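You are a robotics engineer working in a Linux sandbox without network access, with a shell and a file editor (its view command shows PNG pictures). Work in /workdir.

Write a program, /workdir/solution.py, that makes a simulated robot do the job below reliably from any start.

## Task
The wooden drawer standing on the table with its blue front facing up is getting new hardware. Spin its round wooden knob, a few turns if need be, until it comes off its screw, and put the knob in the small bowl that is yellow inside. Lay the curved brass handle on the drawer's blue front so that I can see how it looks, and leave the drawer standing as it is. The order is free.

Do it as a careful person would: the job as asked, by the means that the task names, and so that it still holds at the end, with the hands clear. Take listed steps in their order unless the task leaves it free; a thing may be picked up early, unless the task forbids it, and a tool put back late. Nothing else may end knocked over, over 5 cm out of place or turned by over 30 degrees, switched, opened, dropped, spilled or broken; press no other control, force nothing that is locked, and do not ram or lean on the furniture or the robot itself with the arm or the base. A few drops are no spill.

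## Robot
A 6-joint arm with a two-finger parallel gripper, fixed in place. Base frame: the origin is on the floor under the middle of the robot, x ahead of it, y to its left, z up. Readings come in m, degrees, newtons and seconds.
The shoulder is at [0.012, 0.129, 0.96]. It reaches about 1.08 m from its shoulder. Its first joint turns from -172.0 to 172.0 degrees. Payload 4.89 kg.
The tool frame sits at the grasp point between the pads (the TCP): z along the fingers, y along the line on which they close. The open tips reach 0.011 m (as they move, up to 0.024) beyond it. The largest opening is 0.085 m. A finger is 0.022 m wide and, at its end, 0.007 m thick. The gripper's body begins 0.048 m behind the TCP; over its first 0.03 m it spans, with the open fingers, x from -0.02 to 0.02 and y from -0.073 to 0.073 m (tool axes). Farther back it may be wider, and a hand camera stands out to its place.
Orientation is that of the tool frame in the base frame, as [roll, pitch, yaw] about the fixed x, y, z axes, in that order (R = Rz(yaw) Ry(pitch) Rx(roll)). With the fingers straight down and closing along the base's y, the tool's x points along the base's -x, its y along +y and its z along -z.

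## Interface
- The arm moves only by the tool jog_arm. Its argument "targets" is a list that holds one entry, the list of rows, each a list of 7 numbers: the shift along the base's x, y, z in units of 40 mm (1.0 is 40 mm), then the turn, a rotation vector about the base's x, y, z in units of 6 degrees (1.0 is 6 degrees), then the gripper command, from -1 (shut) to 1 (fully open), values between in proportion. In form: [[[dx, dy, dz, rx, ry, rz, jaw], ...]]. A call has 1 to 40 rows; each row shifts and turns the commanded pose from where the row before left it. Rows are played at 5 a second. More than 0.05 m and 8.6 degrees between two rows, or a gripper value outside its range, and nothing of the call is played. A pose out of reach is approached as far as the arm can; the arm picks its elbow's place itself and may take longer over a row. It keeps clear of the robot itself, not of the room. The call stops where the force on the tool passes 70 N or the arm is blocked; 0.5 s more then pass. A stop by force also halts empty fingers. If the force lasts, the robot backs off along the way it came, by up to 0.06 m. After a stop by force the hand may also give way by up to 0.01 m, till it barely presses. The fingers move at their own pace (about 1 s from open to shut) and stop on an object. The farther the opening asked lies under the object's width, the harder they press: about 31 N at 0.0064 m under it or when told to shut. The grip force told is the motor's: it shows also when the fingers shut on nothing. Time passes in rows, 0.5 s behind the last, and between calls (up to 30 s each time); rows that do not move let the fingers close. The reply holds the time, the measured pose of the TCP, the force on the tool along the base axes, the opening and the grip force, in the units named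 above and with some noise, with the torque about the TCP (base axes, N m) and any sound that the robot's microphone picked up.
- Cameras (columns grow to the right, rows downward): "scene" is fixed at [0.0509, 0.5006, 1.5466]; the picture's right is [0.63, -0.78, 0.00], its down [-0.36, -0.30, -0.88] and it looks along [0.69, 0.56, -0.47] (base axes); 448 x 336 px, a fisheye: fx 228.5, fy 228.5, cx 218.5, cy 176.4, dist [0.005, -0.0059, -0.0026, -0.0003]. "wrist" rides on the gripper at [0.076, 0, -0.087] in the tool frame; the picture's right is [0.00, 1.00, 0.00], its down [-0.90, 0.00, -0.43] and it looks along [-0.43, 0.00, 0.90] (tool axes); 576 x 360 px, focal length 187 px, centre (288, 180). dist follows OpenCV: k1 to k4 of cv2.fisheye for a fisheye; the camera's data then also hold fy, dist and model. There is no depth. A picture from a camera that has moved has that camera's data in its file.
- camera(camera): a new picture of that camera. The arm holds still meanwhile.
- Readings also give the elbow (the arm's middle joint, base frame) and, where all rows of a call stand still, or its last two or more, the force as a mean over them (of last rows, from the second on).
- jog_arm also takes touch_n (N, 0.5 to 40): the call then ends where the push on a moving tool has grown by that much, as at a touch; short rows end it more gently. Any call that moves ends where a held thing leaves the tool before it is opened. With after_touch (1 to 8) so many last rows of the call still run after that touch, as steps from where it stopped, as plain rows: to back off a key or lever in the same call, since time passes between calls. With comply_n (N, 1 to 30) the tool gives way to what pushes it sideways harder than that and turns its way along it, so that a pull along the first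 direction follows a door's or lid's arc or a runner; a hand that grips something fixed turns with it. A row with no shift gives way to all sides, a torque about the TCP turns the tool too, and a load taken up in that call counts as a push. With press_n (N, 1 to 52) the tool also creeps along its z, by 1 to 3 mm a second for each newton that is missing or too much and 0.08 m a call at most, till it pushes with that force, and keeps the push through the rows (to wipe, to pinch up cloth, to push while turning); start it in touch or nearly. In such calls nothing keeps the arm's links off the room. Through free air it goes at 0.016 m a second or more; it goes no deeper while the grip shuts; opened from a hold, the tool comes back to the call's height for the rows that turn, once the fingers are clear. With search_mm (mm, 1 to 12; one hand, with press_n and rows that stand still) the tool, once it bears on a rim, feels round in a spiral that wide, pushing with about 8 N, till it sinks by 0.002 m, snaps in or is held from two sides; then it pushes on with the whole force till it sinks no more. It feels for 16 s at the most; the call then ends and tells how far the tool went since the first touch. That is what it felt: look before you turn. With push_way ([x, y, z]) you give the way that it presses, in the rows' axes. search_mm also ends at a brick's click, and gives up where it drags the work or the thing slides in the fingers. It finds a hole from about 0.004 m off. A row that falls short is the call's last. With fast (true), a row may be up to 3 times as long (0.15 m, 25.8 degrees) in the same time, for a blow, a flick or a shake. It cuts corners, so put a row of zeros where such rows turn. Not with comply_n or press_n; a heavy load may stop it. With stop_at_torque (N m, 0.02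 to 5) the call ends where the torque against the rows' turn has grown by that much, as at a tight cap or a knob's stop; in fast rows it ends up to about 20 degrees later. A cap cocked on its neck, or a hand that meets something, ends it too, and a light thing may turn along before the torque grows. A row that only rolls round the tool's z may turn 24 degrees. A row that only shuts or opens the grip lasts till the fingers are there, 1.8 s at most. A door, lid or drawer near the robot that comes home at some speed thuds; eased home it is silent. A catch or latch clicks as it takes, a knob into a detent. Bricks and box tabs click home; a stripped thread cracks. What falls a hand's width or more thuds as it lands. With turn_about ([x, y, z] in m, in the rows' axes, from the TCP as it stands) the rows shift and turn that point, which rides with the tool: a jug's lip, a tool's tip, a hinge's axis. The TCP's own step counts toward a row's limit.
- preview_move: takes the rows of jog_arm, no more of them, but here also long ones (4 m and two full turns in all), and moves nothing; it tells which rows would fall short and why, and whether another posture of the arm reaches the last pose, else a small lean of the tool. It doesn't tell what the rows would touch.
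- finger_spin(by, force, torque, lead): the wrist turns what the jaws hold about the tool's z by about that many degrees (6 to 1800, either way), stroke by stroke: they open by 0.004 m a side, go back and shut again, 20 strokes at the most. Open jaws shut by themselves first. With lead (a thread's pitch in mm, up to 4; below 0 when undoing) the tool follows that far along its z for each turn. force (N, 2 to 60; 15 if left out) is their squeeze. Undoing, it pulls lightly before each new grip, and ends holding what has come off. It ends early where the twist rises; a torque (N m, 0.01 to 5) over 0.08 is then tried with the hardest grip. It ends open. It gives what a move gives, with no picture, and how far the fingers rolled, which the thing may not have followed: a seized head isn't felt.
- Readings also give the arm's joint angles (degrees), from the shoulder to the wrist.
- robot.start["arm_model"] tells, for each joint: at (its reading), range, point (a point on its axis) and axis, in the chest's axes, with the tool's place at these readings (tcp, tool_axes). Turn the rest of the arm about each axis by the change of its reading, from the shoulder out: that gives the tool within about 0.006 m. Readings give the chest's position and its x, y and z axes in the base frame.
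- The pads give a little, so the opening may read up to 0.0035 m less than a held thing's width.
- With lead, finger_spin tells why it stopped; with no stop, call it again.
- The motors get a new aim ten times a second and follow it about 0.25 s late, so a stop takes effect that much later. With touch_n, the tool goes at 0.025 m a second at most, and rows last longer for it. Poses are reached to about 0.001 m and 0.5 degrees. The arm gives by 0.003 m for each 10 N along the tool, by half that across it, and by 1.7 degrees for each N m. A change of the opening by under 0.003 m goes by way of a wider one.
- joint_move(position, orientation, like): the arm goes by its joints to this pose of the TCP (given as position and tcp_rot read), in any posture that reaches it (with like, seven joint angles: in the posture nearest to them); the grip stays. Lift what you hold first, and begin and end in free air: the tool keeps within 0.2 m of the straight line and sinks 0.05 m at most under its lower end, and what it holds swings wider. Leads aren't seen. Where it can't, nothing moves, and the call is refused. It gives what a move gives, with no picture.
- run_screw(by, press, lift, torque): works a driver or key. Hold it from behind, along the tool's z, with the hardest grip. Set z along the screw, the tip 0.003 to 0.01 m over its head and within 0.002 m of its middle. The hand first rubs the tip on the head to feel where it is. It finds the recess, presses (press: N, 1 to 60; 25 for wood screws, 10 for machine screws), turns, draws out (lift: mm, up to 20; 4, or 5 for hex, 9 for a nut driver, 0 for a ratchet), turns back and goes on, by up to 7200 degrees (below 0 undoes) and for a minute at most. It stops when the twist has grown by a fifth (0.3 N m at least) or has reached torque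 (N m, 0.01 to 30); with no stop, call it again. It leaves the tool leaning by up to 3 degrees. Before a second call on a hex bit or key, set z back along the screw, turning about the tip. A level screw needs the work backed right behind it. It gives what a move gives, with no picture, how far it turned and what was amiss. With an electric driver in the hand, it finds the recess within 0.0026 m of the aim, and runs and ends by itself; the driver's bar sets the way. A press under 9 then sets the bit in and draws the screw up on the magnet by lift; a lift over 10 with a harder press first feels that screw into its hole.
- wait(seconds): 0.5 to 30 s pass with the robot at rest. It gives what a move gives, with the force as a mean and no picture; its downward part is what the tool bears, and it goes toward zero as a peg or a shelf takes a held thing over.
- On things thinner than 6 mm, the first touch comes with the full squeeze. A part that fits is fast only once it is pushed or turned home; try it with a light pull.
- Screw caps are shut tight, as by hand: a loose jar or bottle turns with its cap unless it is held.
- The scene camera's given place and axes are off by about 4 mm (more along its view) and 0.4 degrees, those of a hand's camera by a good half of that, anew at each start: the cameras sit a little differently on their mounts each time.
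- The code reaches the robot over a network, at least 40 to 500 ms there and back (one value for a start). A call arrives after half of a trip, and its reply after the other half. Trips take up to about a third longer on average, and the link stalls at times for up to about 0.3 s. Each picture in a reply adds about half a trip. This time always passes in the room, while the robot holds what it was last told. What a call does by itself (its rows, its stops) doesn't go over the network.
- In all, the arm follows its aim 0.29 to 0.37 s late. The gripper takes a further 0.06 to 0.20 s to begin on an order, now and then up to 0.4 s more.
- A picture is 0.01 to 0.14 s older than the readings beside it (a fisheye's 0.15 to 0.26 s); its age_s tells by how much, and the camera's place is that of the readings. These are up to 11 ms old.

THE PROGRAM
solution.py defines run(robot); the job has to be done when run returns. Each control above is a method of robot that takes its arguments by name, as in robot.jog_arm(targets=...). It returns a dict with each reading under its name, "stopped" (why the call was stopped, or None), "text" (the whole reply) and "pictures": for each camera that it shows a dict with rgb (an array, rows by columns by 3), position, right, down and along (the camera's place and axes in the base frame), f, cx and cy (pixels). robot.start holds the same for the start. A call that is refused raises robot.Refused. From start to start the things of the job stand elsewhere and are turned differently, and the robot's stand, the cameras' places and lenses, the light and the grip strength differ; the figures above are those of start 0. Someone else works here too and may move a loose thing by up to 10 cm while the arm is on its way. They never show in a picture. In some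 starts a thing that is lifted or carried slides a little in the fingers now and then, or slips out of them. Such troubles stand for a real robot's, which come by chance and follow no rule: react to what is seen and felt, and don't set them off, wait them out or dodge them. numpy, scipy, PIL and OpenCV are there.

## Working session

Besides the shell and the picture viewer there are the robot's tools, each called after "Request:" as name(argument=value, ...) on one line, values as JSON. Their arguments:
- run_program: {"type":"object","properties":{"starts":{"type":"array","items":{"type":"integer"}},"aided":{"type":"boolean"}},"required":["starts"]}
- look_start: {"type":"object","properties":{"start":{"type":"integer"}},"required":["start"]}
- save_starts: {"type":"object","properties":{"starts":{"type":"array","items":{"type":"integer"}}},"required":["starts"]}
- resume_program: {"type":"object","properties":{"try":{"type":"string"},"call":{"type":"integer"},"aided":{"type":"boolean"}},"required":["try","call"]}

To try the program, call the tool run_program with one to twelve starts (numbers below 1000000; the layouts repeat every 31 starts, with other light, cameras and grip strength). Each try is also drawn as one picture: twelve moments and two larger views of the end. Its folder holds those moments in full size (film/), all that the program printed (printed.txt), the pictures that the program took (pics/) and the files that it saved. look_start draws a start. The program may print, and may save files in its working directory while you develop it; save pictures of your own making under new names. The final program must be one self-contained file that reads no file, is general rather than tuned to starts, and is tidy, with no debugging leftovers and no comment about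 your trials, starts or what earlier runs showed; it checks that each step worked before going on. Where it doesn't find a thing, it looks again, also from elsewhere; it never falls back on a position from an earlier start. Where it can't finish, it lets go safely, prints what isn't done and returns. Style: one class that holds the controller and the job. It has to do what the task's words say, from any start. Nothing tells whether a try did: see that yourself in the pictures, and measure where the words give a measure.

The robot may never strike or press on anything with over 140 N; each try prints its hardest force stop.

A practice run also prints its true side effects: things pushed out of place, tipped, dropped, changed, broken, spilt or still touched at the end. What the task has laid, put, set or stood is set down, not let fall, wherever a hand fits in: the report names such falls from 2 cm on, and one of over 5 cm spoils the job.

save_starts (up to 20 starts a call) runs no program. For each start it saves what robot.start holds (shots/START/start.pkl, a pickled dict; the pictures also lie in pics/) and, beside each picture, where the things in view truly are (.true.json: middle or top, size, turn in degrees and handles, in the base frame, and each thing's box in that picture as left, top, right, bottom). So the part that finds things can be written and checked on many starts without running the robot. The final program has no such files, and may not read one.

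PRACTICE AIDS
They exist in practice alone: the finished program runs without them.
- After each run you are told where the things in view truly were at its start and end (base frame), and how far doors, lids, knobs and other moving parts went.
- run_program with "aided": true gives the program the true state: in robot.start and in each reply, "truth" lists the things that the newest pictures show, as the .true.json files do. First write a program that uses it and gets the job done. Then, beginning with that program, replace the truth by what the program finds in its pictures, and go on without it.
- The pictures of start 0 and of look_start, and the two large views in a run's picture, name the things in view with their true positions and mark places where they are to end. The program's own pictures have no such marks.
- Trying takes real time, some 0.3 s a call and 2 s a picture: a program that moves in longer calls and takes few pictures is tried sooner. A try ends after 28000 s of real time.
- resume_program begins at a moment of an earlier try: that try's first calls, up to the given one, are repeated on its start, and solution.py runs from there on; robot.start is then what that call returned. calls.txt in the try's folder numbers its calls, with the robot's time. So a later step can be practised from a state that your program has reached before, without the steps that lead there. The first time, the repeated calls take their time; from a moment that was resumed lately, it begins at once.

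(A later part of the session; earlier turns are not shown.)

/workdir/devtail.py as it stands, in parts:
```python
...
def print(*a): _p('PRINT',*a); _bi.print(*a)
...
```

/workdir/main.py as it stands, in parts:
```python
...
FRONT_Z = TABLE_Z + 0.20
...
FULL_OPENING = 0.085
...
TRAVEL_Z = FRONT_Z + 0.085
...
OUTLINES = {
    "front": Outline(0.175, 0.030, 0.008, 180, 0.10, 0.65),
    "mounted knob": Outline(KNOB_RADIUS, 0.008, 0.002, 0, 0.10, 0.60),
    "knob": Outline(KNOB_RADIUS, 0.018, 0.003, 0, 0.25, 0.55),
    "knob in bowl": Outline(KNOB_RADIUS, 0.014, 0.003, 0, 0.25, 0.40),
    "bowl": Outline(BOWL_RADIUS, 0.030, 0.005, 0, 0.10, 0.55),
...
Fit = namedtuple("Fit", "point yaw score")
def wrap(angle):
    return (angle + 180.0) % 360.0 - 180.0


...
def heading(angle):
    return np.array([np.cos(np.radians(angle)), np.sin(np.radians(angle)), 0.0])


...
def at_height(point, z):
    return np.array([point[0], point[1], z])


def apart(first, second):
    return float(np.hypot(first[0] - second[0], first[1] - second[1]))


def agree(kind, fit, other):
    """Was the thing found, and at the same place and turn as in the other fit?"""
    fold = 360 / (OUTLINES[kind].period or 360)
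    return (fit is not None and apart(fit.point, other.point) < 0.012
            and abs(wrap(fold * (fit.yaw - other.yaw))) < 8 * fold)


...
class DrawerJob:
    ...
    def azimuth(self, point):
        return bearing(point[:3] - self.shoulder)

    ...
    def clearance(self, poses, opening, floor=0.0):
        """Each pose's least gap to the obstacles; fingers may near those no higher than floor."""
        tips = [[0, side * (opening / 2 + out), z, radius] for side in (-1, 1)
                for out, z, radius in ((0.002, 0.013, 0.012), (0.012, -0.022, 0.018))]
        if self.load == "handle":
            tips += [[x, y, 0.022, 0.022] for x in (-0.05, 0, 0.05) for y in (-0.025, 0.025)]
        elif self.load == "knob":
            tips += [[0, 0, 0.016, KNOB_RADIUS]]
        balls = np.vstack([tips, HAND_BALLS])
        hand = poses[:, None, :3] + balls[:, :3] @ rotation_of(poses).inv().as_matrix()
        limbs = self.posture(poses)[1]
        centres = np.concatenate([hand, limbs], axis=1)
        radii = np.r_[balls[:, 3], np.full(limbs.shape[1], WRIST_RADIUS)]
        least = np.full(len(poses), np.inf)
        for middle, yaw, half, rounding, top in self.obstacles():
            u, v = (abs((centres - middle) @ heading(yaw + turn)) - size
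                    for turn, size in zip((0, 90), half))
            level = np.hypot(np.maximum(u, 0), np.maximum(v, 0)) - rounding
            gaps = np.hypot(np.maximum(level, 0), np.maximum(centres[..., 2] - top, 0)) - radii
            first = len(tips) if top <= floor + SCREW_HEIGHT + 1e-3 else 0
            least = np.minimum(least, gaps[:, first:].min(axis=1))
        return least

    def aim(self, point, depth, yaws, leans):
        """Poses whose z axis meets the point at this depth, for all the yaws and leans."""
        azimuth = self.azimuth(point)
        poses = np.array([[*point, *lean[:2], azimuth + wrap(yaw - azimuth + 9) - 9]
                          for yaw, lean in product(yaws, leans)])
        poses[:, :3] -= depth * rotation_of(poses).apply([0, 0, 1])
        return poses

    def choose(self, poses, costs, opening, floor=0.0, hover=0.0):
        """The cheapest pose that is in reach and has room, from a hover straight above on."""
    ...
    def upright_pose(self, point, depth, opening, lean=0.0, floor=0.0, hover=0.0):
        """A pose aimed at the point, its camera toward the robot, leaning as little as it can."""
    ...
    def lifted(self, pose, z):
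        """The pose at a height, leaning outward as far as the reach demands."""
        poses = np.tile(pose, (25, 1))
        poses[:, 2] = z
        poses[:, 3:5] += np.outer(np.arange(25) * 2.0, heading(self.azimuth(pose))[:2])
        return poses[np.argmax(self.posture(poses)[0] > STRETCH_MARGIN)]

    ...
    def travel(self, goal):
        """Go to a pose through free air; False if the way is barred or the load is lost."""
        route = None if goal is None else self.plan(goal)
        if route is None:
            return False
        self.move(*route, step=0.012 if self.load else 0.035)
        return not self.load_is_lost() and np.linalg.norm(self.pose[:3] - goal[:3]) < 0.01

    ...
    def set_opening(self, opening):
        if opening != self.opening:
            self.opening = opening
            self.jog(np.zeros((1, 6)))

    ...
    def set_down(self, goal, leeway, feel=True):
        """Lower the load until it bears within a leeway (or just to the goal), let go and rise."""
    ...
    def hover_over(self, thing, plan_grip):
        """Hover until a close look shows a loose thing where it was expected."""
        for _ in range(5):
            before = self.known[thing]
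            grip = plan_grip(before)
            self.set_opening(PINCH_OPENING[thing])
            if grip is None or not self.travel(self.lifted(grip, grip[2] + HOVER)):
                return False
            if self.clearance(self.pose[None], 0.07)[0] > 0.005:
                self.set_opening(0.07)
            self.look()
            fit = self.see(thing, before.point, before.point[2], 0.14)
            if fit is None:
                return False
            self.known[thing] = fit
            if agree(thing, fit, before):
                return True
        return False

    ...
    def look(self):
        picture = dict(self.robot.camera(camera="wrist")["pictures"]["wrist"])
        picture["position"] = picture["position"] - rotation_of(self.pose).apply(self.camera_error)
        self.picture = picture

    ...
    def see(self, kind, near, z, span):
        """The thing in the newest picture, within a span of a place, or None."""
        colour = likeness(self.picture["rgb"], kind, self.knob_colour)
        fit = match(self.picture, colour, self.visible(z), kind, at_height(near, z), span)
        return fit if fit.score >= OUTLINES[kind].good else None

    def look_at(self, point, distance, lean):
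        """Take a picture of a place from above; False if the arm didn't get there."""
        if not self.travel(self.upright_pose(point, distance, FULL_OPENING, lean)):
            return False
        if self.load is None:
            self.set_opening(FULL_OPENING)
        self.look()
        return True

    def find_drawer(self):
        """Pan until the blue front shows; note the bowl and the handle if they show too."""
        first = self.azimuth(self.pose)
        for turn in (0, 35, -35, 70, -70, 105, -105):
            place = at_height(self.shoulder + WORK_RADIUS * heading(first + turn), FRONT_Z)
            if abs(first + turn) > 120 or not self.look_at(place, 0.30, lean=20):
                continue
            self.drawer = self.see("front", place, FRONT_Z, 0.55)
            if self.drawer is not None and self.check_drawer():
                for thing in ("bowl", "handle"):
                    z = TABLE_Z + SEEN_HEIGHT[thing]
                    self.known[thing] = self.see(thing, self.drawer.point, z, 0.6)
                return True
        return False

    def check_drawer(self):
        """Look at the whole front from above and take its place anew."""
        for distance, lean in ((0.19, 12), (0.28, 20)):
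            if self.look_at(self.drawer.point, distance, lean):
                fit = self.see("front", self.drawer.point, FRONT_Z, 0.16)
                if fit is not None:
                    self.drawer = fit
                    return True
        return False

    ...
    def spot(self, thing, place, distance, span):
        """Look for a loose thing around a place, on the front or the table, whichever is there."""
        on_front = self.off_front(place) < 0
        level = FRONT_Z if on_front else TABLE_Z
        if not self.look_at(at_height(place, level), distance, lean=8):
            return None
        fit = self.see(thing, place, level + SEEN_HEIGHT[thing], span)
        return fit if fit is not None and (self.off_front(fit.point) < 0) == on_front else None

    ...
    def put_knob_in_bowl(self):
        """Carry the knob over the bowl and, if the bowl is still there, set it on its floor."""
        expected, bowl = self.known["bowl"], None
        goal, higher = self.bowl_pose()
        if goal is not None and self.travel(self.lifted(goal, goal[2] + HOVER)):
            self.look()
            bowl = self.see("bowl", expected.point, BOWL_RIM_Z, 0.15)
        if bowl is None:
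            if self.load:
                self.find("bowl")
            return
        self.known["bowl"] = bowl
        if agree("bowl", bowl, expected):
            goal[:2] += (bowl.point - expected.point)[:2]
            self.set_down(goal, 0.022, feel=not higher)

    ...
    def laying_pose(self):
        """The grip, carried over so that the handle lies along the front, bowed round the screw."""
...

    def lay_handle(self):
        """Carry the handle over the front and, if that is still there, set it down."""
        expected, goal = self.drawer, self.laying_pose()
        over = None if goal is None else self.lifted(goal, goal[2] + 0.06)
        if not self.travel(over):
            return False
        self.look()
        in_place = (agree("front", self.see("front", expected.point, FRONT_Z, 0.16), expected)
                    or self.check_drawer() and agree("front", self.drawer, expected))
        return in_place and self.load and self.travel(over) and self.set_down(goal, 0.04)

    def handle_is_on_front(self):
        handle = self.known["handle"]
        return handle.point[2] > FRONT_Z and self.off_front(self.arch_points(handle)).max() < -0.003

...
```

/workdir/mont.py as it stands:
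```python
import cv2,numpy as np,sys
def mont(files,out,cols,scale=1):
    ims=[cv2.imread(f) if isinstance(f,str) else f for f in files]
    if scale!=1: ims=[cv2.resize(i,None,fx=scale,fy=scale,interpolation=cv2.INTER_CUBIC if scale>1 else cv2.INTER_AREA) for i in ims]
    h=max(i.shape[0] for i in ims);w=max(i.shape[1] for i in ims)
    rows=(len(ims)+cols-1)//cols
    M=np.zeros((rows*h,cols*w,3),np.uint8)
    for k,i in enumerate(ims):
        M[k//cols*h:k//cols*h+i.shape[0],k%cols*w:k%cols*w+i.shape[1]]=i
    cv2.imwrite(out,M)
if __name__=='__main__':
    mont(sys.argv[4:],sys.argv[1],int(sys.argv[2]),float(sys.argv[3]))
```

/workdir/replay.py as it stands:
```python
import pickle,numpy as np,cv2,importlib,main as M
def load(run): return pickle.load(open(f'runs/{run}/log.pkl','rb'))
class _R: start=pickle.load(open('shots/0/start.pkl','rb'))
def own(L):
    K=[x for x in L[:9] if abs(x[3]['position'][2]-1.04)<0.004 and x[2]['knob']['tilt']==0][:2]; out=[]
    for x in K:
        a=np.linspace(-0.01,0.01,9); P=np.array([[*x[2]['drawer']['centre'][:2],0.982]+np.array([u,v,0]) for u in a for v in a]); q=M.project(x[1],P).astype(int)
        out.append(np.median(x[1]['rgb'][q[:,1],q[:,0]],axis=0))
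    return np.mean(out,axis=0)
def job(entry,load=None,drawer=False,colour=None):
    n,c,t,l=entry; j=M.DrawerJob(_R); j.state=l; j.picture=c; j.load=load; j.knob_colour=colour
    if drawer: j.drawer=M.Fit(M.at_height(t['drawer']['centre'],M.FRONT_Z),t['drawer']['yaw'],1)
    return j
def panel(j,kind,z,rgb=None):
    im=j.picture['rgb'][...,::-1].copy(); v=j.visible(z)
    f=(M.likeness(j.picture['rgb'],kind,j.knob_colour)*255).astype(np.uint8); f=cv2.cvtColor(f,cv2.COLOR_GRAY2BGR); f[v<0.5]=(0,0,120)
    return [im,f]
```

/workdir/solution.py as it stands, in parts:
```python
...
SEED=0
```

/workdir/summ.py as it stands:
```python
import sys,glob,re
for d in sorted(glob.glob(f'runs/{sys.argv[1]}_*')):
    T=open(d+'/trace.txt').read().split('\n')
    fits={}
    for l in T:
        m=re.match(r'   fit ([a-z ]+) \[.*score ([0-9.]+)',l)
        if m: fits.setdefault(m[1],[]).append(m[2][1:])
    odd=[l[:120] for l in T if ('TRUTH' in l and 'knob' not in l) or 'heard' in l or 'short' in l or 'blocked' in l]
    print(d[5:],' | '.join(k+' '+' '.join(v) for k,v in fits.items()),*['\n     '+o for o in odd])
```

Request:
run_program(starts=[13,14,15,16,18,20,21,22,23,25], aided=true)

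```text
start 13: the program ran to its end; ended at 363 s after 90 calls; force stops 0; side effects: none; picture: runs/015_start13/film.png
truly, at the start (base frame, m): dresser drawer middle [0.598, 0.549, 0.864], turned -113.0 degrees; old wooden knob middle [0.598, 0.549, 0.975], turned -113.0 degrees; small bowl middle [0.457, 0.695, 0.783], turned -51.0 degrees; curved brass handle middle [0.911, 0.26, 0.765], turned -19.0 degrees
truly, at the end (base frame, m): dresser drawer middle [0.595, 0.548, 0.864], turned -113.0 degrees; old wooden knob middle [0.456, 0.691, 0.782], turned -177.0 degrees; small bowl middle [0.457, 0.695, 0.783], turned -51.0 degrees; curved brass handle middle [0.573, 0.553, 0.965], turned 67.0 degrees
INJECT before unscrew_knob
INJECT short spin
INJECT before put_knob_in_bowl
Done: the knob is in the bowl.
INJECT before pick_handle
INJECT before lay_handle
Done: the handle lies on the drawer's front.

start 14: the program ran to its end; ended at 379 s after 94 calls; force stops 0; side effects: none; picture: runs/015_start14/film.png
truly, at the start (base frame, m): dresser drawer middle [0.624, 0.573, 0.864], turned -30.0 degrees; old wooden knob middle [0.624, 0.573, 0.975], turned -30.0 degrees; small bowl middle [0.442, 0.781, 0.783], turned 100.0 degrees; curved brass handle middle [0.92, 0.375, 0.765], turned 76.0 degrees
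truly, at the end (base frame, m): dresser drawer middle [0.624, 0.573, 0.864], turned -30.0 degrees; old wooden knob middle [0.443, 0.781, 0.782], turned -90.0 degrees; small bowl middle [0.442, 0.781, 0.783], turned 99.0 degrees; curved brass handle middle [0.636, 0.586, 0.965], turned -30.0 degrees
INJECT before unscrew_knob
INJECT short spin
INJECT before put_knob_in_bowl
Done: the knob is in the bowl.
INJECT before pick_handle
INJECT before lay_handle
Done: the handle lies on the drawer's front.

start 15: the program ran to its end; ended at 327 s after 74 calls; force stops 0; side effects: none; picture: runs/015_start15/film.png
truly, at the start (base frame, m): dresser drawer middle [0.526, 0.58, 0.864], turned -142.0 degrees; old wooden knob middle [0.526, 0.58, 0.975], turned -142.0 degrees; small bowl middle [0.284, 0.696, 0.783], turned -54.0 degrees; curved brass handle middle [0.743, 0.416, 0.765], turned -73.0 degrees
truly, at the end (base frame, m): dresser drawer middle [0.526, 0.581, 0.864], turned -142.0 degrees; old wooden knob middle [0.286, 0.695, 0.782], turned 158.0 degrees; small bowl middle [0.284, 0.696, 0.783], turned -54.0 degrees; curved brass handle middle [0.543, 0.566, 0.965], turned -143.0 degrees
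INJECT before unscrew_knob
INJECT before put_knob_in_bowl
Done: the knob is in the bowl.
INJECT before pick_handle
INJECT before lay_handle
Done: the handle lies on the drawer's front.

start 16: the program ran to its end; ended at 334 s after 94 calls; force stops 0; side effects: none; picture: runs/015_start16/film.png
truly, at the start (base frame, m): dresser drawer middle [0.633, 0.463, 0.864], turned 56.0 degrees; old wooden knob middle [0.633, 0.463, 0.975], turned 56.0 degrees; small bowl middle [0.3, 0.873, 0.783], turned -39.0 degrees
truly, at the end (base frame, m): dresser drawer middle [0.634, 0.463, 0.864], turned 56.0 degrees; old wooden knob middle [0.302, 0.873, 0.782], turned 14.0 degrees; small bowl middle [0.3, 0.873, 0.783], turned -39.0 degrees; curved brass handle middle [0.655, 0.454, 0.965], turned -123.0 degrees
INJECT before unscrew_knob
INJECT short spin
INJECT before put_knob_in_bowl
Done: the knob is in the bowl.
INJECT before pick_handle
INJECT before lay_handle
Done: the handle lies on the drawer's front.

start 18: the program ran to its end; ended at 316 s after 77 calls; force stops 0; side effects: none; picture: runs/015_start18/film.png
truly, at the start (base frame, m): dresser drawer middle [0.607, 0.542, 0.864], turned -125.0 degrees; old wooden knob middle [0.607, 0.542, 0.975], turned -125.0 degrees; small bowl middle [0.427, 0.669, 0.783], turned -16.0 degrees; curved brass handle middle [0.713, 0.395, 0.765], turned 26.0 degrees
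truly, at the end (base frame, m): dresser drawer middle [0.605, 0.543, 0.864], turned -125.0 degrees; old wooden knob middle [0.427, 0.666, 0.782], turned 170.0 degrees; small bowl middle [0.427, 0.669, 0.783], turned -16.0 degrees; curved brass handle middle [0.59, 0.553, 0.965], turned 55.0 degrees
INJECT before unscrew_knob
INJECT before put_knob_in_bowl
Done: the knob is in the bowl.
INJECT before pick_handle
INJECT before lay_handle
Done: the handle lies on the drawer's front.

start 20: the program ran to its end; ended at 348 s after 82 calls; force stops 0; side effects: none; picture: runs/015_start20/film.png
truly, at the start (base frame, m): dresser drawer middle [0.672, 0.538, 0.864], turned -45.0 degrees; old wooden knob middle [0.672, 0.538, 0.975], turned -45.0 degrees; small bowl middle [0.384, 0.79, 0.783], turned -82.0 degrees; curved brass handle middle [0.876, 0.334, 0.765], turned 80.0 degrees
truly, at the end (base frame, m): dresser drawer middle [0.671, 0.537, 0.864], turned -45.0 degrees; old wooden knob middle [0.385, 0.791, 0.782], turned -101.0 degrees; small bowl middle [0.384, 0.79, 0.783], turned -82.0 degrees; curved brass handle middle [0.656, 0.526, 0.965], turned 135.0 degrees
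INJECT before unscrew_knob
INJECT before put_knob_in_bowl
Done: the knob is in the bowl.
INJECT before pick_handle
INJECT before lay_handle
Done: the handle lies on the drawer's front.

start 21: the program ran to its end; ended at 363 s after 93 calls; force stops 0; side effects: none; picture: runs/015_start21/film.png
truly, at the start (base frame, m): dresser drawer middle [0.624, 0.613, 0.864], turned -128.0 degrees; old wooden knob middle [0.624, 0.613, 0.975], turned -128.0 degrees; small bowl middle [0.303, 0.917, 0.783], turned -60.0 degrees; curved brass handle middle [0.817, 0.498, 0.765], turned 58.0 degrees
truly, at the end (base frame, m): dresser drawer middle [0.622, 0.611, 0.864], turned -128.0 degrees; old wooden knob middle [0.303, 0.92, 0.782], turned 178.0 degrees; small bowl middle [0.303, 0.917, 0.783], turned -60.0 degrees; curved brass handle middle [0.602, 0.622, 0.965], turned 53.0 degrees
INJECT before unscrew_knob
INJECT short spin
INJECT before put_knob_in_bowl
Done: the knob is in the bowl.
INJECT before pick_handle
INJECT before lay_handle
Done: the handle lies on the drawer's front.

start 22: the program ran to its end; ended at 359 s after 103 calls; force stops 0; side effects: none; picture: runs/015_start22/film.png
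truly, at the start (base frame, m): dresser drawer middle [0.6, 0.549, 0.864], turned -98.0 degrees; old wooden knob middle [0.6, 0.549, 0.975], turned -98.0 degrees; small bowl middle [0.216, 0.919, 0.783], turned 119.0 degrees; curved brass handle middle [0.876, 0.236, 0.765], turned -3.0 degrees
truly, at the end (base frame, m): dresser drawer middle [0.598, 0.547, 0.864], turned -98.0 degrees; old wooden knob middle [0.218, 0.916, 0.782], turned -134.0 degrees; small bowl middle [0.216, 0.919, 0.783], turned 119.0 degrees; curved brass handle middle [0.578, 0.549, 0.965], turned 83.0 degrees
INJECT before unscrew_knob
INJECT short spin
INJECT before put_knob_in_bowl
Done: the knob is in the bowl.
INJECT before pick_handle
INJECT before lay_handle
Done: the handle lies on the drawer's front.

start 23: the program ran to its end; ended at 357 s after 94 calls; force stops 0; side effects: none; picture: runs/015_start23/film.png
truly, at the start (base frame, m): dresser drawer middle [0.539, 0.538, 0.864], turned -45.0 degrees; small bowl middle [0.297, 0.736, 0.783], turned -24.0 degrees; curved brass handle middle [0.767, 0.286, 0.765], turned 141.0 degrees
truly, at the end (base frame, m): dresser drawer middle [0.539, 0.537, 0.864], turned -45.0 degrees; old wooden knob middle [0.296, 0.735, 0.782], turned -100.0 degrees; small bowl middle [0.297, 0.736, 0.783], turned -24.0 degrees; curved brass handle middle [0.547, 0.546, 0.965], turned -44.0 degrees
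INJECT before unscrew_knob
INJECT short spin
INJECT before put_knob_in_bowl
Done: the knob is in the bowl.
INJECT before pick_handle
INJECT before lay_handle
Done: the handle lies on the drawer's front.

start 25: the program ran to its end; ended at 335 s after 76 calls; force stops 0; side effects: none; picture: runs/015_start25/film.png
truly, at the start (base frame, m): dresser drawer middle [0.587, 0.658, 0.864], turned -45.0 degrees; old wooden knob middle [0.587, 0.658, 0.975], turned -45.0 degrees; small bowl middle [0.356, 0.795, 0.783], turned -44.0 degrees; curved brass handle middle [0.884, 0.37, 0.765], turned -36.0 degrees
truly, at the end (base frame, m): dresser drawer middle [0.586, 0.656, 0.864], turned -45.0 degrees; old wooden knob middle [0.355, 0.795, 0.782], turned -105.0 degrees; small bowl middle [0.356, 0.795, 0.783], turned -44.0 degrees; curved brass handle middle [0.567, 0.638, 0.965], turned 136.0 degrees
INJECT before unscrew_knob
INJECT before put_knob_in_bowl
Done: the knob is in the bowl.
INJECT before pick_handle
INJECT before lay_handle
Done: the handle lies on the drawer's front.
```

```bash
cd /workdir; python3 summ.py 015; for s in 13 14 15 16 18 20 21 22 23 25; do grep -E "fit front" runs/015_start$s/trace.txt | tail -3 | sed -E "s/array|\(|\)|'err',//g" | awk '{printf "%s | ", substr($0, index($0,"]")+1)} END {print ""}'; done
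```

```text
015_start13 front .76 .88 .87 .87 .87 .69 .81 .61 .82 | bowl .90 .90 .93 .92 | handle .68 .78 .82 .87 .86 | mounted knob .31 .85 .79 .70 .85 .78 .70 | knob .85 | knob in bowl .82
015_start14 front .89 .88 .88 .88 .88 .64 .80 .62 .85 | bowl .92 .90 .97 .93 | handle .67 .82 .90 .87 .83 | mounted knob .38 .85 .87 .74 .85 .87 .74 | knob .82 | knob in bowl .81
015_start15 front .85 .87 .83 .86 .59 .88 .61 .81 | bowl .89 .87 .93 .92 | handle .62 .73 .87 .83 .83 | mounted knob .37 .84 .80 .67 | knob in bowl .76
015_start16 front .88 .89 .90 .89 .89 .70 .76 .67 .83 | bowl .75 .72 .96 .92 | handle .60 .75 .87 .87 .85 | mounted knob .27 .78 .86 .71 .79 .85 .70 | knob .84 | knob in bowl .82
015_start18 front .49 .86 .87 .85 .87 .84 .82 .70 .84 | bowl .89 .85 .93 .91 | handle .77 .80 .84 .87 .89 | mounted knob .24 .87 .80 .70 | knob in bowl .80
015_start20 front .79 .82 .85 .82 .37 .84 .61 .81 | bowl .86 .25 .93 .95 .97 .93 | handle .42 .84 .84 .81 .88 .79 | mounted knob .05 .87 .77 .62 | knob in bowl .65
015_start21 front .42 .40 .90 .90 .89 .90 .90 .67 .85 .71 .87 | bowl .83 .83 .93 .90 | handle .76 .85 .87 .87 .87 | mounted knob .36 .88 .82 .66 .87 .81 .67 | knob .84 | knob in bowl .83
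015_start22 front .43 .87 .87 .87 .86 .87 .66 .88 .69 .76 | bowl .74 .18 .72 .89 .92 .88 | handle .72 .79 .85 .86 .86 | mounted knob .29 .85 .77 .66 .83 .77 .65 | knob .84 | knob in bowl .82
015_start23 front .49 .88 .89 .84 .88 .89 .89 .81 .65 .86 | bowl .87 .89 .97 .94 | handle .82 .87 .90 .89 .80 | mounted knob .30 .85 .89 .74 .86 .89 .72 | knob .83 | knob in bowl .83
015_start25 front .87 .90 .87 .90 .65 .77 .63 .87 | bowl .92 .88 .97 .93 | handle .66 .74 .79 .85 .82 | mounted knob .26 .87 .88 .72 | knob in bowl .80
 67.1 score 0.81  [-4.6, -3.4], -113.0 |  65.5 score 0.61  [12.3, 22.5], -113.0 |  67.1 score 0.82  [-2.7, -2.1], -113.0 | 
 150.0 score 0.80  [ 2.1, -2.9], -30.0 |  150.8 score 0.62  [ 43.1, -23.4], -30.0 |  150.0 score 0.85  [ 0.8, -2.9], -30.0 | 
 37.1 score 0.88  [5.6, 0.8], -142.0 |  38.8 score 0.61  [28.3, 22.9], -142.0 |  38.0 score 0.81  [ 2.4, -2.4], -142.0 | 
 56.3 score 0.76  [3.8, 3.4], 56.0 |  58.0 score 0.67  [18.2, 28.6], 56.0 |  56.3 score 0.83  [0.6, 0.2], 56.0 | 
 55.1 score 0.82  [ 1.2, -1.2], -125.0 |  54.9 score 0.70  [11.8, 13.2], -125.0 |  55.7 score 0.84  [-0. , -1.2], -125.0 | 
 135.1 score 0.84  [-1.7,  1.8], -45.0 |  135.3 score 0.61  [-22.1,  21.3], -45.0 |  134.9 score 0.81  [-2.9,  0.5], -45.0 | 
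 52.9 score 0.85  [-4.4, -1.6], -128.0 |  51.2 score 0.71  [12.9, 17.6], -128.0 |  52.0 score 0.87  [-2.5, -0.9], -128.0 | 
 82.9 score 0.88  [-0.7, -0.6], -98.0 |  82.0 score 0.69  [ 5.4, 23.4], -98.0 |  83.7 score 0.76  [-2. , -0.6], -98.0 | 
 136.3 score 0.81  [-5.7, -5.4], -45.0 |  134.7 score 0.65  [-17.2,  17.7], -45.0 |  135.5 score 0.86  [-2.5, -2.2], -45.0 | 
 136.3 score 0.77  [-6.1, -5.1], -45.0 |  134.9 score 0.63  [-28.5,  26.3], -45.0 |  135.1 score 0.87  [-2.9, -1.9], -45.0 | 
```

```bash
cd /workdir && cat > /tmp/t.py <<'EOF'
import sys; sys.path.insert(0,'/workdir')
from replay import *
from mont import mont
ims=[]
for s in (13,14,20,25):
    L=load(f'015_start{s}')
    E=[e for e in L if 0.005<e[3]['grip_width']<0.015 and e[3]['position'][2]<1.06]
    j=job(E[-1],'handle',True); ims+=panel(j,'front',0.96)
mont(ims,'v/a.png',2,0.75)
EOF
python3 /tmp/t.py
```

```text
(no output)
```

View /workdir/v/a.png

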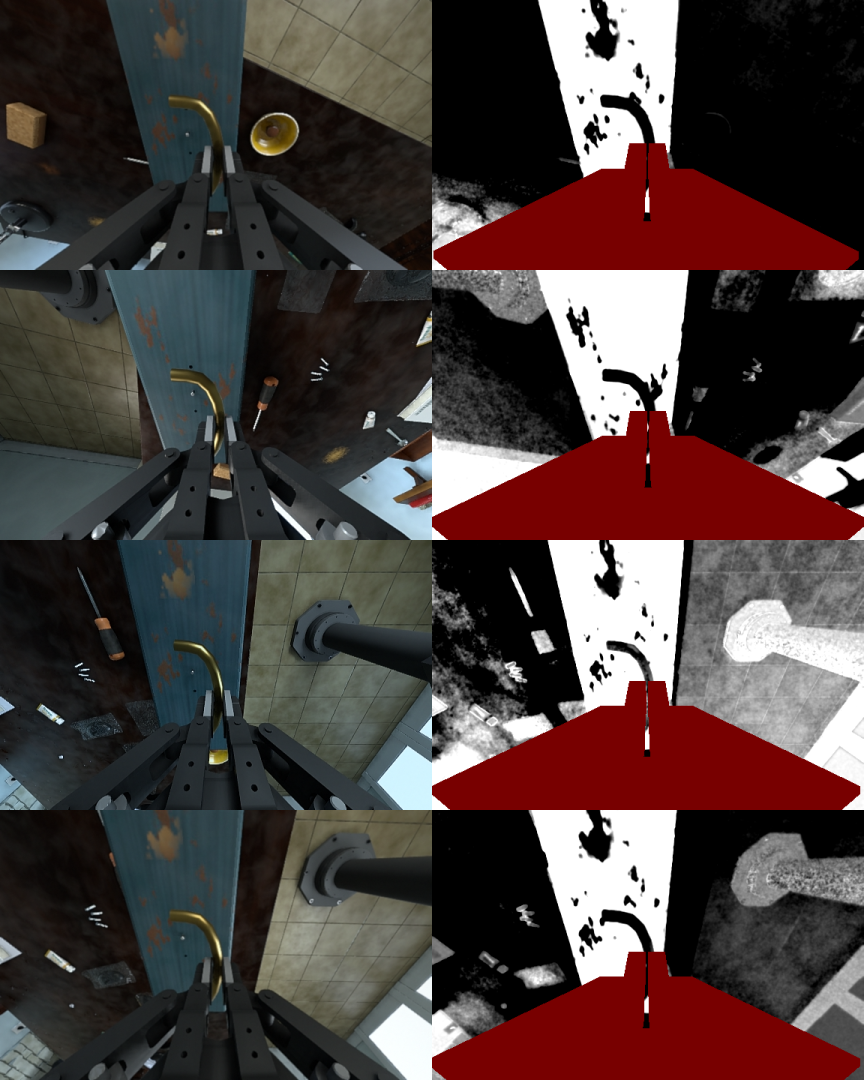

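```bash
cd /workdir && python3 - <<'EOF'
s=open('main.py').read()
def rep(a,b):
    global s
    assert s.count(a)==1,(s.count(a),a)
    s=s.replace(a,b)
rep('''    def look_at(self, point, distance, lean):
        """Take a picture of a place from above; False if the arm didn't get there."""
        if not self.travel(self.upright_pose(point, distance, FULL_OPENING, lean)):
            return False
        if self.load is None:
            self.set_opening(FULL_OPENING)
        self.look()
        return True
''','''    def look_from(self, pose):
        """Take a picture from a pose; False if the arm didn't get there."""
        if not self.travel(pose):
            return False
        if self.load is None:
            self.set_opening(FULL_OPENING)
        self.look()
        return True

    def view_of(self, point, distance, lean):
        return self.upright_pose(point, distance, FULL_OPENING, lean)
''')
rep('''not self.look_at(place, 0.30, lean=20):''','''not self.look_from(self.view_of(place, 0.30, lean=20)):''')
rep('''not self.look_at(at_height(place, level), distance, lean=8):''','''not self.look_from(self.view_of(at_height(place, level), distance, lean=8)):''')
rep('''        """Look at the whole front from above and take its place anew."""
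        for distance, lean in ((0.19, 12), (0.28, 20)):
            if self.look_at(self.drawer.point, distance, lean):
                fit = self.see("front", self.drawer.point, FRONT_Z, 0.16)
''','''        """Take the front's place anew; with a load, first from low down and crosswise to it."""
        middle, yaw, _ = self.drawer
        views = [self.view_of(middle, 0.19, lean=12), self.view_of(middle, 0.28, lean=20)]
        if self.load:
            leans = np.outer([0, 6, 12], heading(self.azimuth(middle)))
            low = self.aim(middle, TRAVEL_Z - FRONT_Z, (yaw + 90, yaw - 90), leans)
            views.insert(0, self.choose(low, np.linalg.norm(low[:, 3:5], axis=1), self.opening))
        for view in views:
            if self.look_from(view):
                fit = self.see("front", middle, FRONT_Z, 0.16)
''')
a=s.index('    def lay_handle(self):'); b=s.index('    def handle_is_on_front(self):')
s=s[:a]+'''    def lay_handle(self):
        """Lay the held handle on the front, after a fresh look at it; True if it was set down."""
        goal = self.laying_pose() if self.check_drawer() and self.load else None
        return (goal is not None and self.travel(self.lifted(goal, goal[2] + 0.06))
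                and self.set_down(goal, 0.04))

'''+s[b:]
rep('''def agree(kind, fit, other):
    """Was the thing found, and at the same place and turn as in the other fit?"""
    fold = 360 / (OUTLINES[kind].period or 360)
    return (fit is not None and apart(fit.point, other.point) < 0.012
            and abs(wrap(fold * (fit.yaw - other.yaw))) < 8 * fold)
''','''def agree(fit, other):
    return apart(fit.point, other.point) < 0.012 and abs(wrap(fit.yaw - other.yaw)) < 8
''')
rep('agree(thing, fit, before)','agree(fit, before)')
rep('agree("bowl", bowl, expected)','agree(bowl, expected)')
rep('''        if self.load == "knob":
            parts.append(list(product((-0.014, 0.014), (-0.014, 0.014), (0.0, 0.03))))
''','''        if self.load is not None:
            x, y = (0.055, 0.02) if self.load == "handle" else (0.014, 0.014)
            parts.append(list(product((-x, x), (-y, y), (0.0, 0.03))))
''') if False else None
open('main.py','w').write(s)
EOF
cat > hook5.py <<'EOF'
def _hook(job):
    rng=np.random.default_rng(int(job.state['position'][0]*1e4)+SEED)
    orig=job.lay_handle; st={'n':0}
    def w():
        st['n']+=1
        if st['n']==1 and rng.random()<0.5:
            f=job.drawer; job.drawer=Fit(f.point+rng.uniform(0.05,0.1)*heading(rng.uniform(0,360)),f.yaw+rng.uniform(-25,25),f.score); _bi.print('INJECT shift')
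        return orig()
    job.lay_handle=w
EOF
(cat main.py devtail.py hook5.py; echo "SEED=0") > solution.py; python3 -c "import ast;ast.parse(open('solution.py').read())"; awk 'length>100' main.py
```

```text
(no output)
```

Request:
run_program(starts=[26,27,28,29,30,32,33,35,36,43], aided=true)

```text
start 26: the program ran to its end; ended at 318 s after 59 calls; force stops 0; side effects: none; picture: runs/016_start26/film.png
truly, at the start (base frame, m): dresser drawer middle [0.63, 0.524, 0.864], turned 43.0 degrees; old wooden knob middle [0.63, 0.524, 0.975], turned 43.0 degrees; small bowl middle [0.312, 0.757, 0.783], turned -161.0 degrees; curved brass handle middle [0.936, 0.275, 0.765], turned 124.0 degrees
truly, at the end (base frame, m): dresser drawer middle [0.63, 0.522, 0.864], turned 42.0 degrees; old wooden knob middle [0.311, 0.755, 0.782], turned -7.0 degrees; small bowl middle [0.312, 0.757, 0.783], turned -161.0 degrees; curved brass handle middle [0.64, 0.504, 0.965], turned -138.0 degrees
Done: the knob is in the bowl.
INJECT shift
Done: the handle lies on the drawer's front.

start 27: the program ran to its end; ended at 302 s after 64 calls; force stops 0; side effects: none; picture: runs/016_start27/film.png
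truly, at the start (base frame, m): dresser drawer middle [0.622, 0.623, 0.864], turned -45.0 degrees; old wooden knob middle [0.622, 0.623, 0.975], turned -45.0 degrees; small bowl middle [0.41, 0.833, 0.783], turned -56.0 degrees; curved brass handle middle [0.837, 0.456, 0.765], turned -76.0 degrees
truly, at the end (base frame, m): dresser drawer middle [0.622, 0.622, 0.864], turned -45.0 degrees; old wooden knob middle [0.412, 0.832, 0.782], turned -104.0 degrees; small bowl middle [0.41, 0.833, 0.783], turned -56.0 degrees; curved brass handle middle [0.609, 0.607, 0.965], turned 135.0 degrees
Done: the knob is in the bowl.
Done: the handle lies on the drawer's front.

start 28: the program ran to its end; ended at 309 s after 60 calls; force stops 0; side effects: none; picture: runs/016_start28/film.png
truly, at the start (base frame, m): dresser drawer middle [0.664, 0.585, 0.864], turned -33.0 degrees; small bowl middle [0.345, 0.837, 0.783], turned -12.0 degrees; curved brass handle middle [0.812, 0.391, 0.765], turned 60.0 degrees
truly, at the end (base frame, m): dresser drawer middle [0.664, 0.585, 0.864], turned -33.0 degrees; old wooden knob middle [0.345, 0.835, 0.782], turned -87.0 degrees; small bowl middle [0.345, 0.837, 0.783], turned -12.0 degrees; curved brass handle middle [0.653, 0.566, 0.965], turned 147.0 degrees
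Done: the knob is in the bowl.
Done: the handle lies on the drawer's front.

start 29: the program ran to its end; ended at 330 s after 70 calls; force stops 0; side effects: none; picture: runs/016_start29/film.png
truly, at the start (base frame, m): dresser drawer middle [0.655, 0.444, 0.864], turned 44.0 degrees; old wooden knob middle [0.655, 0.444, 0.975], turned 44.0 degrees; small bowl middle [0.203, 0.842, 0.783], turned 78.0 degrees; curved brass handle middle [0.897, 0.279, 0.765], turned -117.0 degrees
truly, at the end (base frame, m): dresser drawer middle [0.654, 0.443, 0.864], turned 44.0 degrees; old wooden knob middle [0.202, 0.839, 0.782], turned 4.0 degrees; small bowl middle [0.203, 0.842, 0.783], turned 78.0 degrees; curved brass handle middle [0.668, 0.425, 0.965], turned -136.0 degrees
Done: the knob is in the bowl.
Done: the handle lies on the drawer's front.

start 30: the program ran to its end; ended at 314 s after 62 calls; force stops 0; side effects: none; picture: runs/016_start30/film.png
truly, at the start (base frame, m): dresser drawer middle [0.587, 0.587, 0.864], turned -45.0 degrees; old wooden knob middle [0.587, 0.587, 0.975], turned -45.0 degrees; small bowl middle [0.366, 0.82, 0.783], turned 139.0 degrees; curved brass handle middle [0.793, 0.451, 0.765], turned -2.0 degrees
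truly, at the end (base frame, m): dresser drawer middle [0.584, 0.587, 0.864], turned -46.0 degrees; old wooden knob middle [0.366, 0.82, 0.782], turned -100.0 degrees; small bowl middle [0.366, 0.82, 0.783], turned 139.0 degrees; curved brass handle middle [0.594, 0.598, 0.965], turned -46.0 degrees
Done: the knob is in the bowl.
INJECT shift
Done: the handle lies on the drawer's front.

start 32: the program ran to its end; ended at 353 s after 83 calls; force stops 0; side effects: none; picture: runs/016_start32/film.png
truly, at the start (base frame, m): dresser drawer middle [0.681, 0.497, 0.864], turned -128.0 degrees; old wooden knob middle [0.681, 0.497, 0.975], turned -128.0 degrees; small bowl middle [0.296, 0.967, 0.783], turned 76.0 degrees; curved brass handle middle [0.767, 0.356, 0.765], turned 173.0 degrees
truly, at the end (base frame, m): dresser drawer middle [0.679, 0.496, 0.864], turned -128.0 degrees; old wooden knob middle [0.301, 0.974, 0.784], turned -100.0 degrees; small bowl middle [0.296, 0.967, 0.783], turned 76.0 degrees; curved brass handle middle [0.665, 0.505, 0.965], turned 52.0 degrees
The knob is not in the fingers; looking for it.
Done: the knob is in the bowl.
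Done: the handle lies on the drawer's front.

start 33: the program ran to its end; ended at 313 s after 61 calls; force stops 0; side effects: none; picture: runs/016_start33/film.png
truly, at the start (base frame, m): dresser drawer middle [0.657, 0.547, 0.864], turned -12.0 degrees; old wooden knob middle [0.657, 0.547, 0.975], turned -12.0 degrees; small bowl middle [0.336, 0.832, 0.783], turned 150.0 degrees; curved brass handle middle [0.84, 0.375, 0.765], turned 132.0 degrees
truly, at the end (base frame, m): dresser drawer middle [0.656, 0.546, 0.864], turned -12.0 degrees; old wooden knob middle [0.336, 0.829, 0.782], turned -52.0 degrees; small bowl middle [0.336, 0.832, 0.783], turned 150.0 degrees; curved brass handle middle [0.65, 0.525, 0.965], turned 168.0 degrees
Done: the knob is in the bowl.
Done: the handle lies on the drawer's front.

start 35: the program ran to its end; ended at 327 s after 69 calls; force stops 0; side effects: none; picture: runs/016_start35/film.png
truly, at the start (base frame, m): dresser drawer middle [0.721, 0.495, 0.864], turned -57.0 degrees; old wooden knob middle [0.721, 0.495, 0.975], turned -57.0 degrees; small bowl middle [0.256, 0.926, 0.783], turned 74.0 degrees; curved brass handle middle [0.888, 0.317, 0.765], turned -98.0 degrees
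truly, at the end (base frame, m): dresser drawer middle [0.719, 0.494, 0.864], turned -57.0 degrees; small bowl middle [0.256, 0.926, 0.783], turned 74.0 degrees; curved brass handle middle [0.734, 0.503, 0.965], turned -57.0 degrees
Done: the knob is in the bowl.
Done: the handle lies on the drawer's front.

start 36: the program ran to its end; ended at 294 s after 56 calls; force stops 0; side effects: none; picture: runs/016_start36/film.png
truly, at the start (base frame, m): dresser drawer middle [0.602, 0.486, 0.864], turned -134.0 degrees; old wooden knob middle [0.602, 0.486, 0.975], turned -134.0 degrees; small bowl middle [0.218, 0.906, 0.783], turned -4.0 degrees; curved brass handle middle [0.711, 0.364, 0.765], turned 105.0 degrees
truly, at the end (base frame, m): dresser drawer middle [0.601, 0.486, 0.864], turned -134.0 degrees; old wooden knob middle [0.217, 0.907, 0.782], turned -179.0 degrees; small bowl middle [0.218, 0.906, 0.783], turned -4.0 degrees; curved brass handle middle [0.582, 0.491, 0.965], turned 45.0 degrees
Done: the knob is in the bowl.
INJECT shift
Done: the handle lies on the drawer's front.

start 43: the program ran to its end; ended at 316 s after 66 calls; force stops 0; side effects: none; picture: runs/016_start43/film.png
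truly, at the start (base frame, m): dresser drawer middle [0.628, 0.564, 0.864], turned -73.0 degrees; old wooden knob middle [0.628, 0.564, 0.975], turned -73.0 degrees; small bowl middle [0.346, 0.952, 0.783], turned -131.0 degrees
truly, at the end (base frame, m): dresser drawer middle [0.628, 0.564, 0.864], turned -73.0 degrees; old wooden knob middle [0.347, 0.957, 0.782], turned -122.0 degrees; small bowl middle [0.346, 0.952, 0.783], turned -131.0 degrees; curved brass handle middle [0.608, 0.556, 0.965], turned 108.0 degrees
Done: the knob is in the bowl.
INJECT shift
Done: the handle lies on the drawer's front.
```

```bash
cd /workdir && python3 summ.py 016; sed -n '/come off/,/Done: the knob/p' runs/016_start32/trace.txt | sed -E "s/array|\(|\)|'err',//g" | cut -c1-190; for d in runs/016_*; do grep -E "fit front" $d/trace.txt | tail -1 | sed -E "s/array|\(|\)|'err',//g"; done
```

```text
016_start26 front .56 .90 .89 .90 .84 | bowl .90 .95 .93 | handle .71 .83 .85 .80 | mounted knob .81 .86 .74 | knob in bowl .79
016_start27 front .41 .88 .88 .88 .88 | bowl .86 .95 .93 | handle .42 .83 .84 .89 .81 | mounted knob .83 .87 .75 | knob in bowl .84
016_start28 front .38 .36 .88 .89 .89 .89 | bowl .87 .95 .93 | handle .84 .87 .85 .83 | mounted knob .84 .84 .71 | knob in bowl .83
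016_start29 front .46 .90 .90 .90 .87 | bowl .19 .19 .76 .82 .92 .86 | handle .61 .82 .89 .82 | mounted knob .81 .83 .69 | knob in bowl .82
016_start30 front .86 .87 .87 .86 | bowl .90 .94 .95 | handle .44 .81 .82 .88 .75 | mounted knob .80 .83 .70 | knob in bowl .84
016_start32 front .48 .90 .87 .87 .78 | bowl .74 .89 .93 .89 | handle .74 .81 .83 .83 | mounted knob .89 .79 .66 | knob in bowl .00 .60 | knob .75 .75 .66 
     25 jog_arm 40  t=225 [0.5712, 0.6265, 0.9356] [-180.    6. -104.] q 60.3 -35.7 F [-0.6, -0.1, 0.2] w 0.0 20.4 ['heard: t
016_start33 front .85 .87 .87 .85 | bowl .84 .91 .91 | handle .73 .81 .86 .85 | mounted knob .79 .83 .71 | knob in bowl .85
016_start35 front .88 .88 .88 .86 | bowl .17 .24 .80 .89 .96 .92 | handle .37 .78 .79 .88 .80 | mounted knob .87 .87 .72 | knob in bowl .79
016_start36 front .87 .83 .86 .80 | bowl .81 .96 .93 | handle .79 .85 .86 .83 | mounted knob .89 .79 .66 | knob in bowl .84
016_start43 front .45 .38 .86 .86 .87 .85 | bowl .82 .92 .91 | handle .39 .70 .76 .83 .76 | mounted knob .84 .81 .68 | knob in bowl .80
21 finger_spin   t=214 [0.679, 0.4956, 1.0001] [-180.   -0.   -2.] q 51.5 -148.6 F [-0.6, -0.4, 0.0] w 0.0328 25.2 ['fingers rolled: -540.0', 'strokes: 4', 'stopped: it has come off its thre
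22 jog_arm 1  t=216 [0.679, 0.4956, 1.0001] [-180.   -0.   -2.] q 51.5 -148.6 F [-0.4, 0.6, -1.1] w 0.0328 25.3  
23 jog_arm 2  t=217 [0.679, 0.4956, 1.0001] [-180.   -0.   -2.] q 51.5 -148.6 F [0.2, 0.8, 1.2] w 0.0328 24.6  
24 jog_arm 4  t=218 [0.6794, 0.4949, 1.0268] [-180.   -0.   -2.] q 48.1 -148.7 F [0.3, 0.0, 0.3] w 0.0328 24.7  'LOAD', [  1.,   0., -16.], 1
25 jog_arm 40  t=225 [0.5712, 0.6265, 0.9356] [-180.    6. -104.] q 60.3 -35.7 F [-0.6, -0.1, 0.2] w 0.0 20.4 ['heard: thud', 'stopped in row 27: the held thing left the tool; the command'] 
26 jog_arm 2  t=226 [0.5712, 0.6261, 0.9344] [-180.    6. -104.] q 60.2 -35.7 F [-0.4, -0.4, 0.3] w 0.0 19.8  'LOAD', [ -99.,   68., -161.], 64
PRINT The knob is not in the fingers; looking for it.
27 jog_arm 12  t=230 [0.2884, 0.899, 0.9916] [-180.   14. -104.] q 23.8 -8.8 F [-0.1, -0.4, 0.0] w 0.0 19.7  
28 jog_arm 1  t=233 [0.2873, 0.8983, 0.9917] [-180.   14. -104.] q 24.2 -8.7 F [1.1, 0.3, -0.1] w 0.0852 0.0  
29 camera #6
   fit bowl [0.2963 0.9654 0.805 ] 0.0 score 0.89  [ 0.3, -1.6], 76.0
   fit knob in bowl [0.2926 0.9736 0.789 ] 0.0 score 0.00  [-3.4,  6.6], 76.0
30 jog_arm 12  t=237 [0.5452, 0.6029, 0.9997] [ 180.    8. -129.] q 66.9 -10.0 F [0.2, -0.9, -0.8] w 0.0852 0.0  
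31 camera #7
   fit knob [0.4729 0.6898 0.775 ] 0.0 score 0.75  [ 0.9, -4.2], -139.0
32 jog_arm 4  t=239 [0.4637, 0.6691, 0.9357] [-180.    8. -121.] q 70.1 -10.3 F [-0.4, 0.1, 0.1] w 0.0852 0.0  
33 camera #8
   fit knob [0.4711 0.6921 0.775 ] 0.0 score 0.75  [-0.9, -1.9], -139.0
34 jog_arm 1  t=242 [0.464, 0.6689, 0.9359] [-180.    8. -121.] q 70.1 -10.4 F [-0.2, -0.2, -0.3] w 0.0543 0.0  
35 jog_arm 3  t=243 [0.4698, 0.6915, 0.8558] [ 180.    0. -120.] q 60.8 -10.3 F [-0.2, -0.3, -0.8] w 0.0543 0.0  
36 jog_arm 1  t=245 [0.4697, 0.6912, 0.8556] [ 180.    0. -120.] q 60.9 -10.3 F [0.2, 0.4, -0.4] w 0.0703 0.1  
37 camera #9
   fit knob [0.4711 0.6921 0.775 ] 0.0 score 0.66  [-0.9, -1.9], -139.0
38 jog_arm 1  t=247 [0.4697, 0.6912, 0.8556] [ 180.    0. -120.] q 60.9 -10.3 F [0.2, -0.1, 0.2] w 0.0542 0.1  
39 jog_arm 1  t=248 [0.4711, 0.692, 0.8239] [-180.   -0. -120.] q 61.5 -10.2 F [0.9, 0.0, 0.2] w 0.0542 0.1  
40 jog_arm 5 5 t=250 [0.4714, 0.6909, 0.7999] [-180.   -0. -120.] q 62.6 -10.2 F [-0.2, 0.0, 0.5] w 0.0542 0.0  
41 jog_arm 34 2 t=255 [0.4714, 0.6918, 0.7801] [ 180.    0. -120.] q 63.1 -10.3 F [0.5, 0.2, 0.4] w 0.0542 0.4 ['stopped in row 23: the force on the tool changed by as much '] 
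42 jog_arm 1  t=256 [0.4715, 0.6918, 0.7801] [ 180.    0. -120.] q 63.1 -10.3 F [-0.2, -0.1, -1.1] w 0.0542 0.0  
   TRUTH knob [0.472, 0.694, 0.773] -> [0.472, 0.691, 0.778] -120.0 91
43 jog_arm 1  t=258 [0.472, 0.692, 0.7837] [-180.    0. -120.] q 63.0 -10.3 F [-1.5, -0.1, 6.0] w 0.0298 25.3  
44 jog_arm 2  t=259 [0.472, 0.692, 0.7837] [-180.    0. -120.] q 63.0 -10.3 F [-0.6, -0.6, 5.8] w 0.0298 24.6  
45 jog_arm 6  t=261 [0.4713, 0.6927, 0.8206] [ 180.    0. -120.] q 61.8 -10.2 F [-0.1, 0.1, -0.6] w 0.0298 25.1  'LOAD', [-0., -1., -6.], 91
46 jog_arm 28  t=268 [0.294, 0.96, 0.8722] [-180.   21. -104.] q 19.8 -8.1 F [-0.1, 0.9, -0.2] w 0.0298 24.9  'LOAD', [ 1.,  1., -5.], 91
47 camera #10
   fit bowl [0.2963 0.9682 0.805 ] 0.0 score 0.93  [0.3, 1.2], 76.0
48 jog_arm 12 5 t=272 [0.2962, 0.9638, 0.8158] [ 180.   21. -104.] q 21.2 -8.1 F [0.1, -0.1, -0.6] w 0.0298 24.9  'LOAD', [ 1.,  1., -6.], 91
49 jog_arm 1  t=273 [0.2965, 0.9635, 0.8168] [ 180.   21. -104.] q 21.2 -8.1 F [-0.6, -0.7, 0.1] w 0.0298 24.5  'LOAD', [ 1.,  1., -6.], 91
50 jog_arm 34 2 t=279 [0.2962, 0.9635, 0.793] [ 180.   21. -104.] q 22.0 -8.1 F [0.5, 0.4, 0.4] w 0.0298 25.6 ['stopped in row 28: the force on the tool changed by as much '] 'LOAD', [ 1.,  
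51 jog_arm 2  t=280 [0.2962, 0.9635, 0.793] [ 180.   21. -104.] q 22.0 -8.1 F [-0.4, -0.7, 0.4] w 0.0298 24.9  'LOAD', [ 1.,  1., -6.], 91
   TRUTH knob [0.297, 0.965, 0.787] -> [0.301, 0.974, 0.784] -100.0 97
52 jog_arm 1  t=282 [0.2962, 0.9635, 0.793] [ 180.   21. -104.] q 22.0 -8.1 F [-0.5, 0.3, 0.5] w 0.0421 0.1  
53 jog_arm 10  t=285 [0.2944, 0.9642, 0.8719] [ 180.   21. -104.] q 16.7 -8.0 F [-0.1, 0.3, 0.3] w 0.0421 0.0  
54 jog_arm 4  t=287 [0.2836, 0.9004, 0.9858] [ 180.   17. -104.] q 31.4 -8.5 F [0.0, 0.4, 0.7] w 0.0421 0.1  
55 jog_arm 1  t=289 [0.2837, 0.9006, 0.9863] [ 180.   17. -104.] q 31.1 -8.6 F [0.2, 0.9, -0.1] w 0.0852 0.1  
56 camera #11
   fit bowl [0.2963 0.966  0.805 ] 0.0 score 0.89  [ 0.3, -1. ], 76.0
   fit knob in bowl [0.3011 0.969  0.789 ] 0.0 score 0.60  [5.1, 2. ], 76.0
PRINT Done: the knob is in the bowl.
   fit front [0.6285 0.5199 0.96  ] 42.0 score 0.84  [-1.5, -2.1], 42.0
   fit front [0.621  0.6212 0.96  ] 135.1 score 0.88  [-1. , -0.8], -45.0
   fit front [0.6626 0.5824 0.96  ] 147.1 score 0.89  [-1.4, -2.6], -33.0
   fit front [0.6522 0.4386 0.96  ] 44.1 score 0.87  [-1.8, -4.4], 44.0
   fit front [0.5811 0.5862 0.96  ] 134.3 score 0.86  [-2.9, -0.8], -46.0
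   fit front [0.6782 0.495  0.96  ] 52.0 score 0.78  [-0.8, -1. ], -128.0
   fit front [0.6541 0.543  0.96  ] 168.0 score 0.85  [-1.9, -3. ], -12.0
   fit front [0.7172 0.4936 0.96  ] 122.9 score 0.86  [-1.8, -0.4], -57.0
   fit front [0.5974 0.4783 0.96  ] 45.1 score 0.80  [-3.6, -7.7], -134.0
   fit front [0.6273 0.5627 0.96  ] 108.0 score 0.85  [-0.7, -1.3], -73.0
```

```bash
cd /workdir && cat > hook6.py <<'EOF'
def _hook(job):
    rng=np.random.default_rng(int(job.state['position'][0]*1e4)+SEED)
    mode=MODE if MODE else rng.choice(['drag','back'])
    _bi.print('MODE',mode)
    if mode=='drag':
        job.do_knob=lambda: True
        orig=job.bar_grip; ch=job.choose; ph=job.pick_handle; st={'n':0}; idx=int(rng.choice([1,2,3,9,10,11]))
        def bg(fit):
            if st['n']: return orig(fit)
            def c(poses,costs,*a):
                n=len(poses)//11; sl=slice((idx-1)*n,idx*n)
                return ch(poses[sl],costs[sl],*a)
            job.choose=c
            try: return orig(fit)
            finally: job.choose=ch
        def p(): ph(); st['n']+=1
        job.bar_grip=bg; job.pick_handle=p; _bi.print('index',idx)
    else:
        job.bowl_pose=lambda: (None,0.036)
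        job.laying_pose=lambda: None
EOF
(cat main.py devtail.py hook6.py; echo "SEED=0; MODE=None") > solution.py
```

```text
(no output)
```

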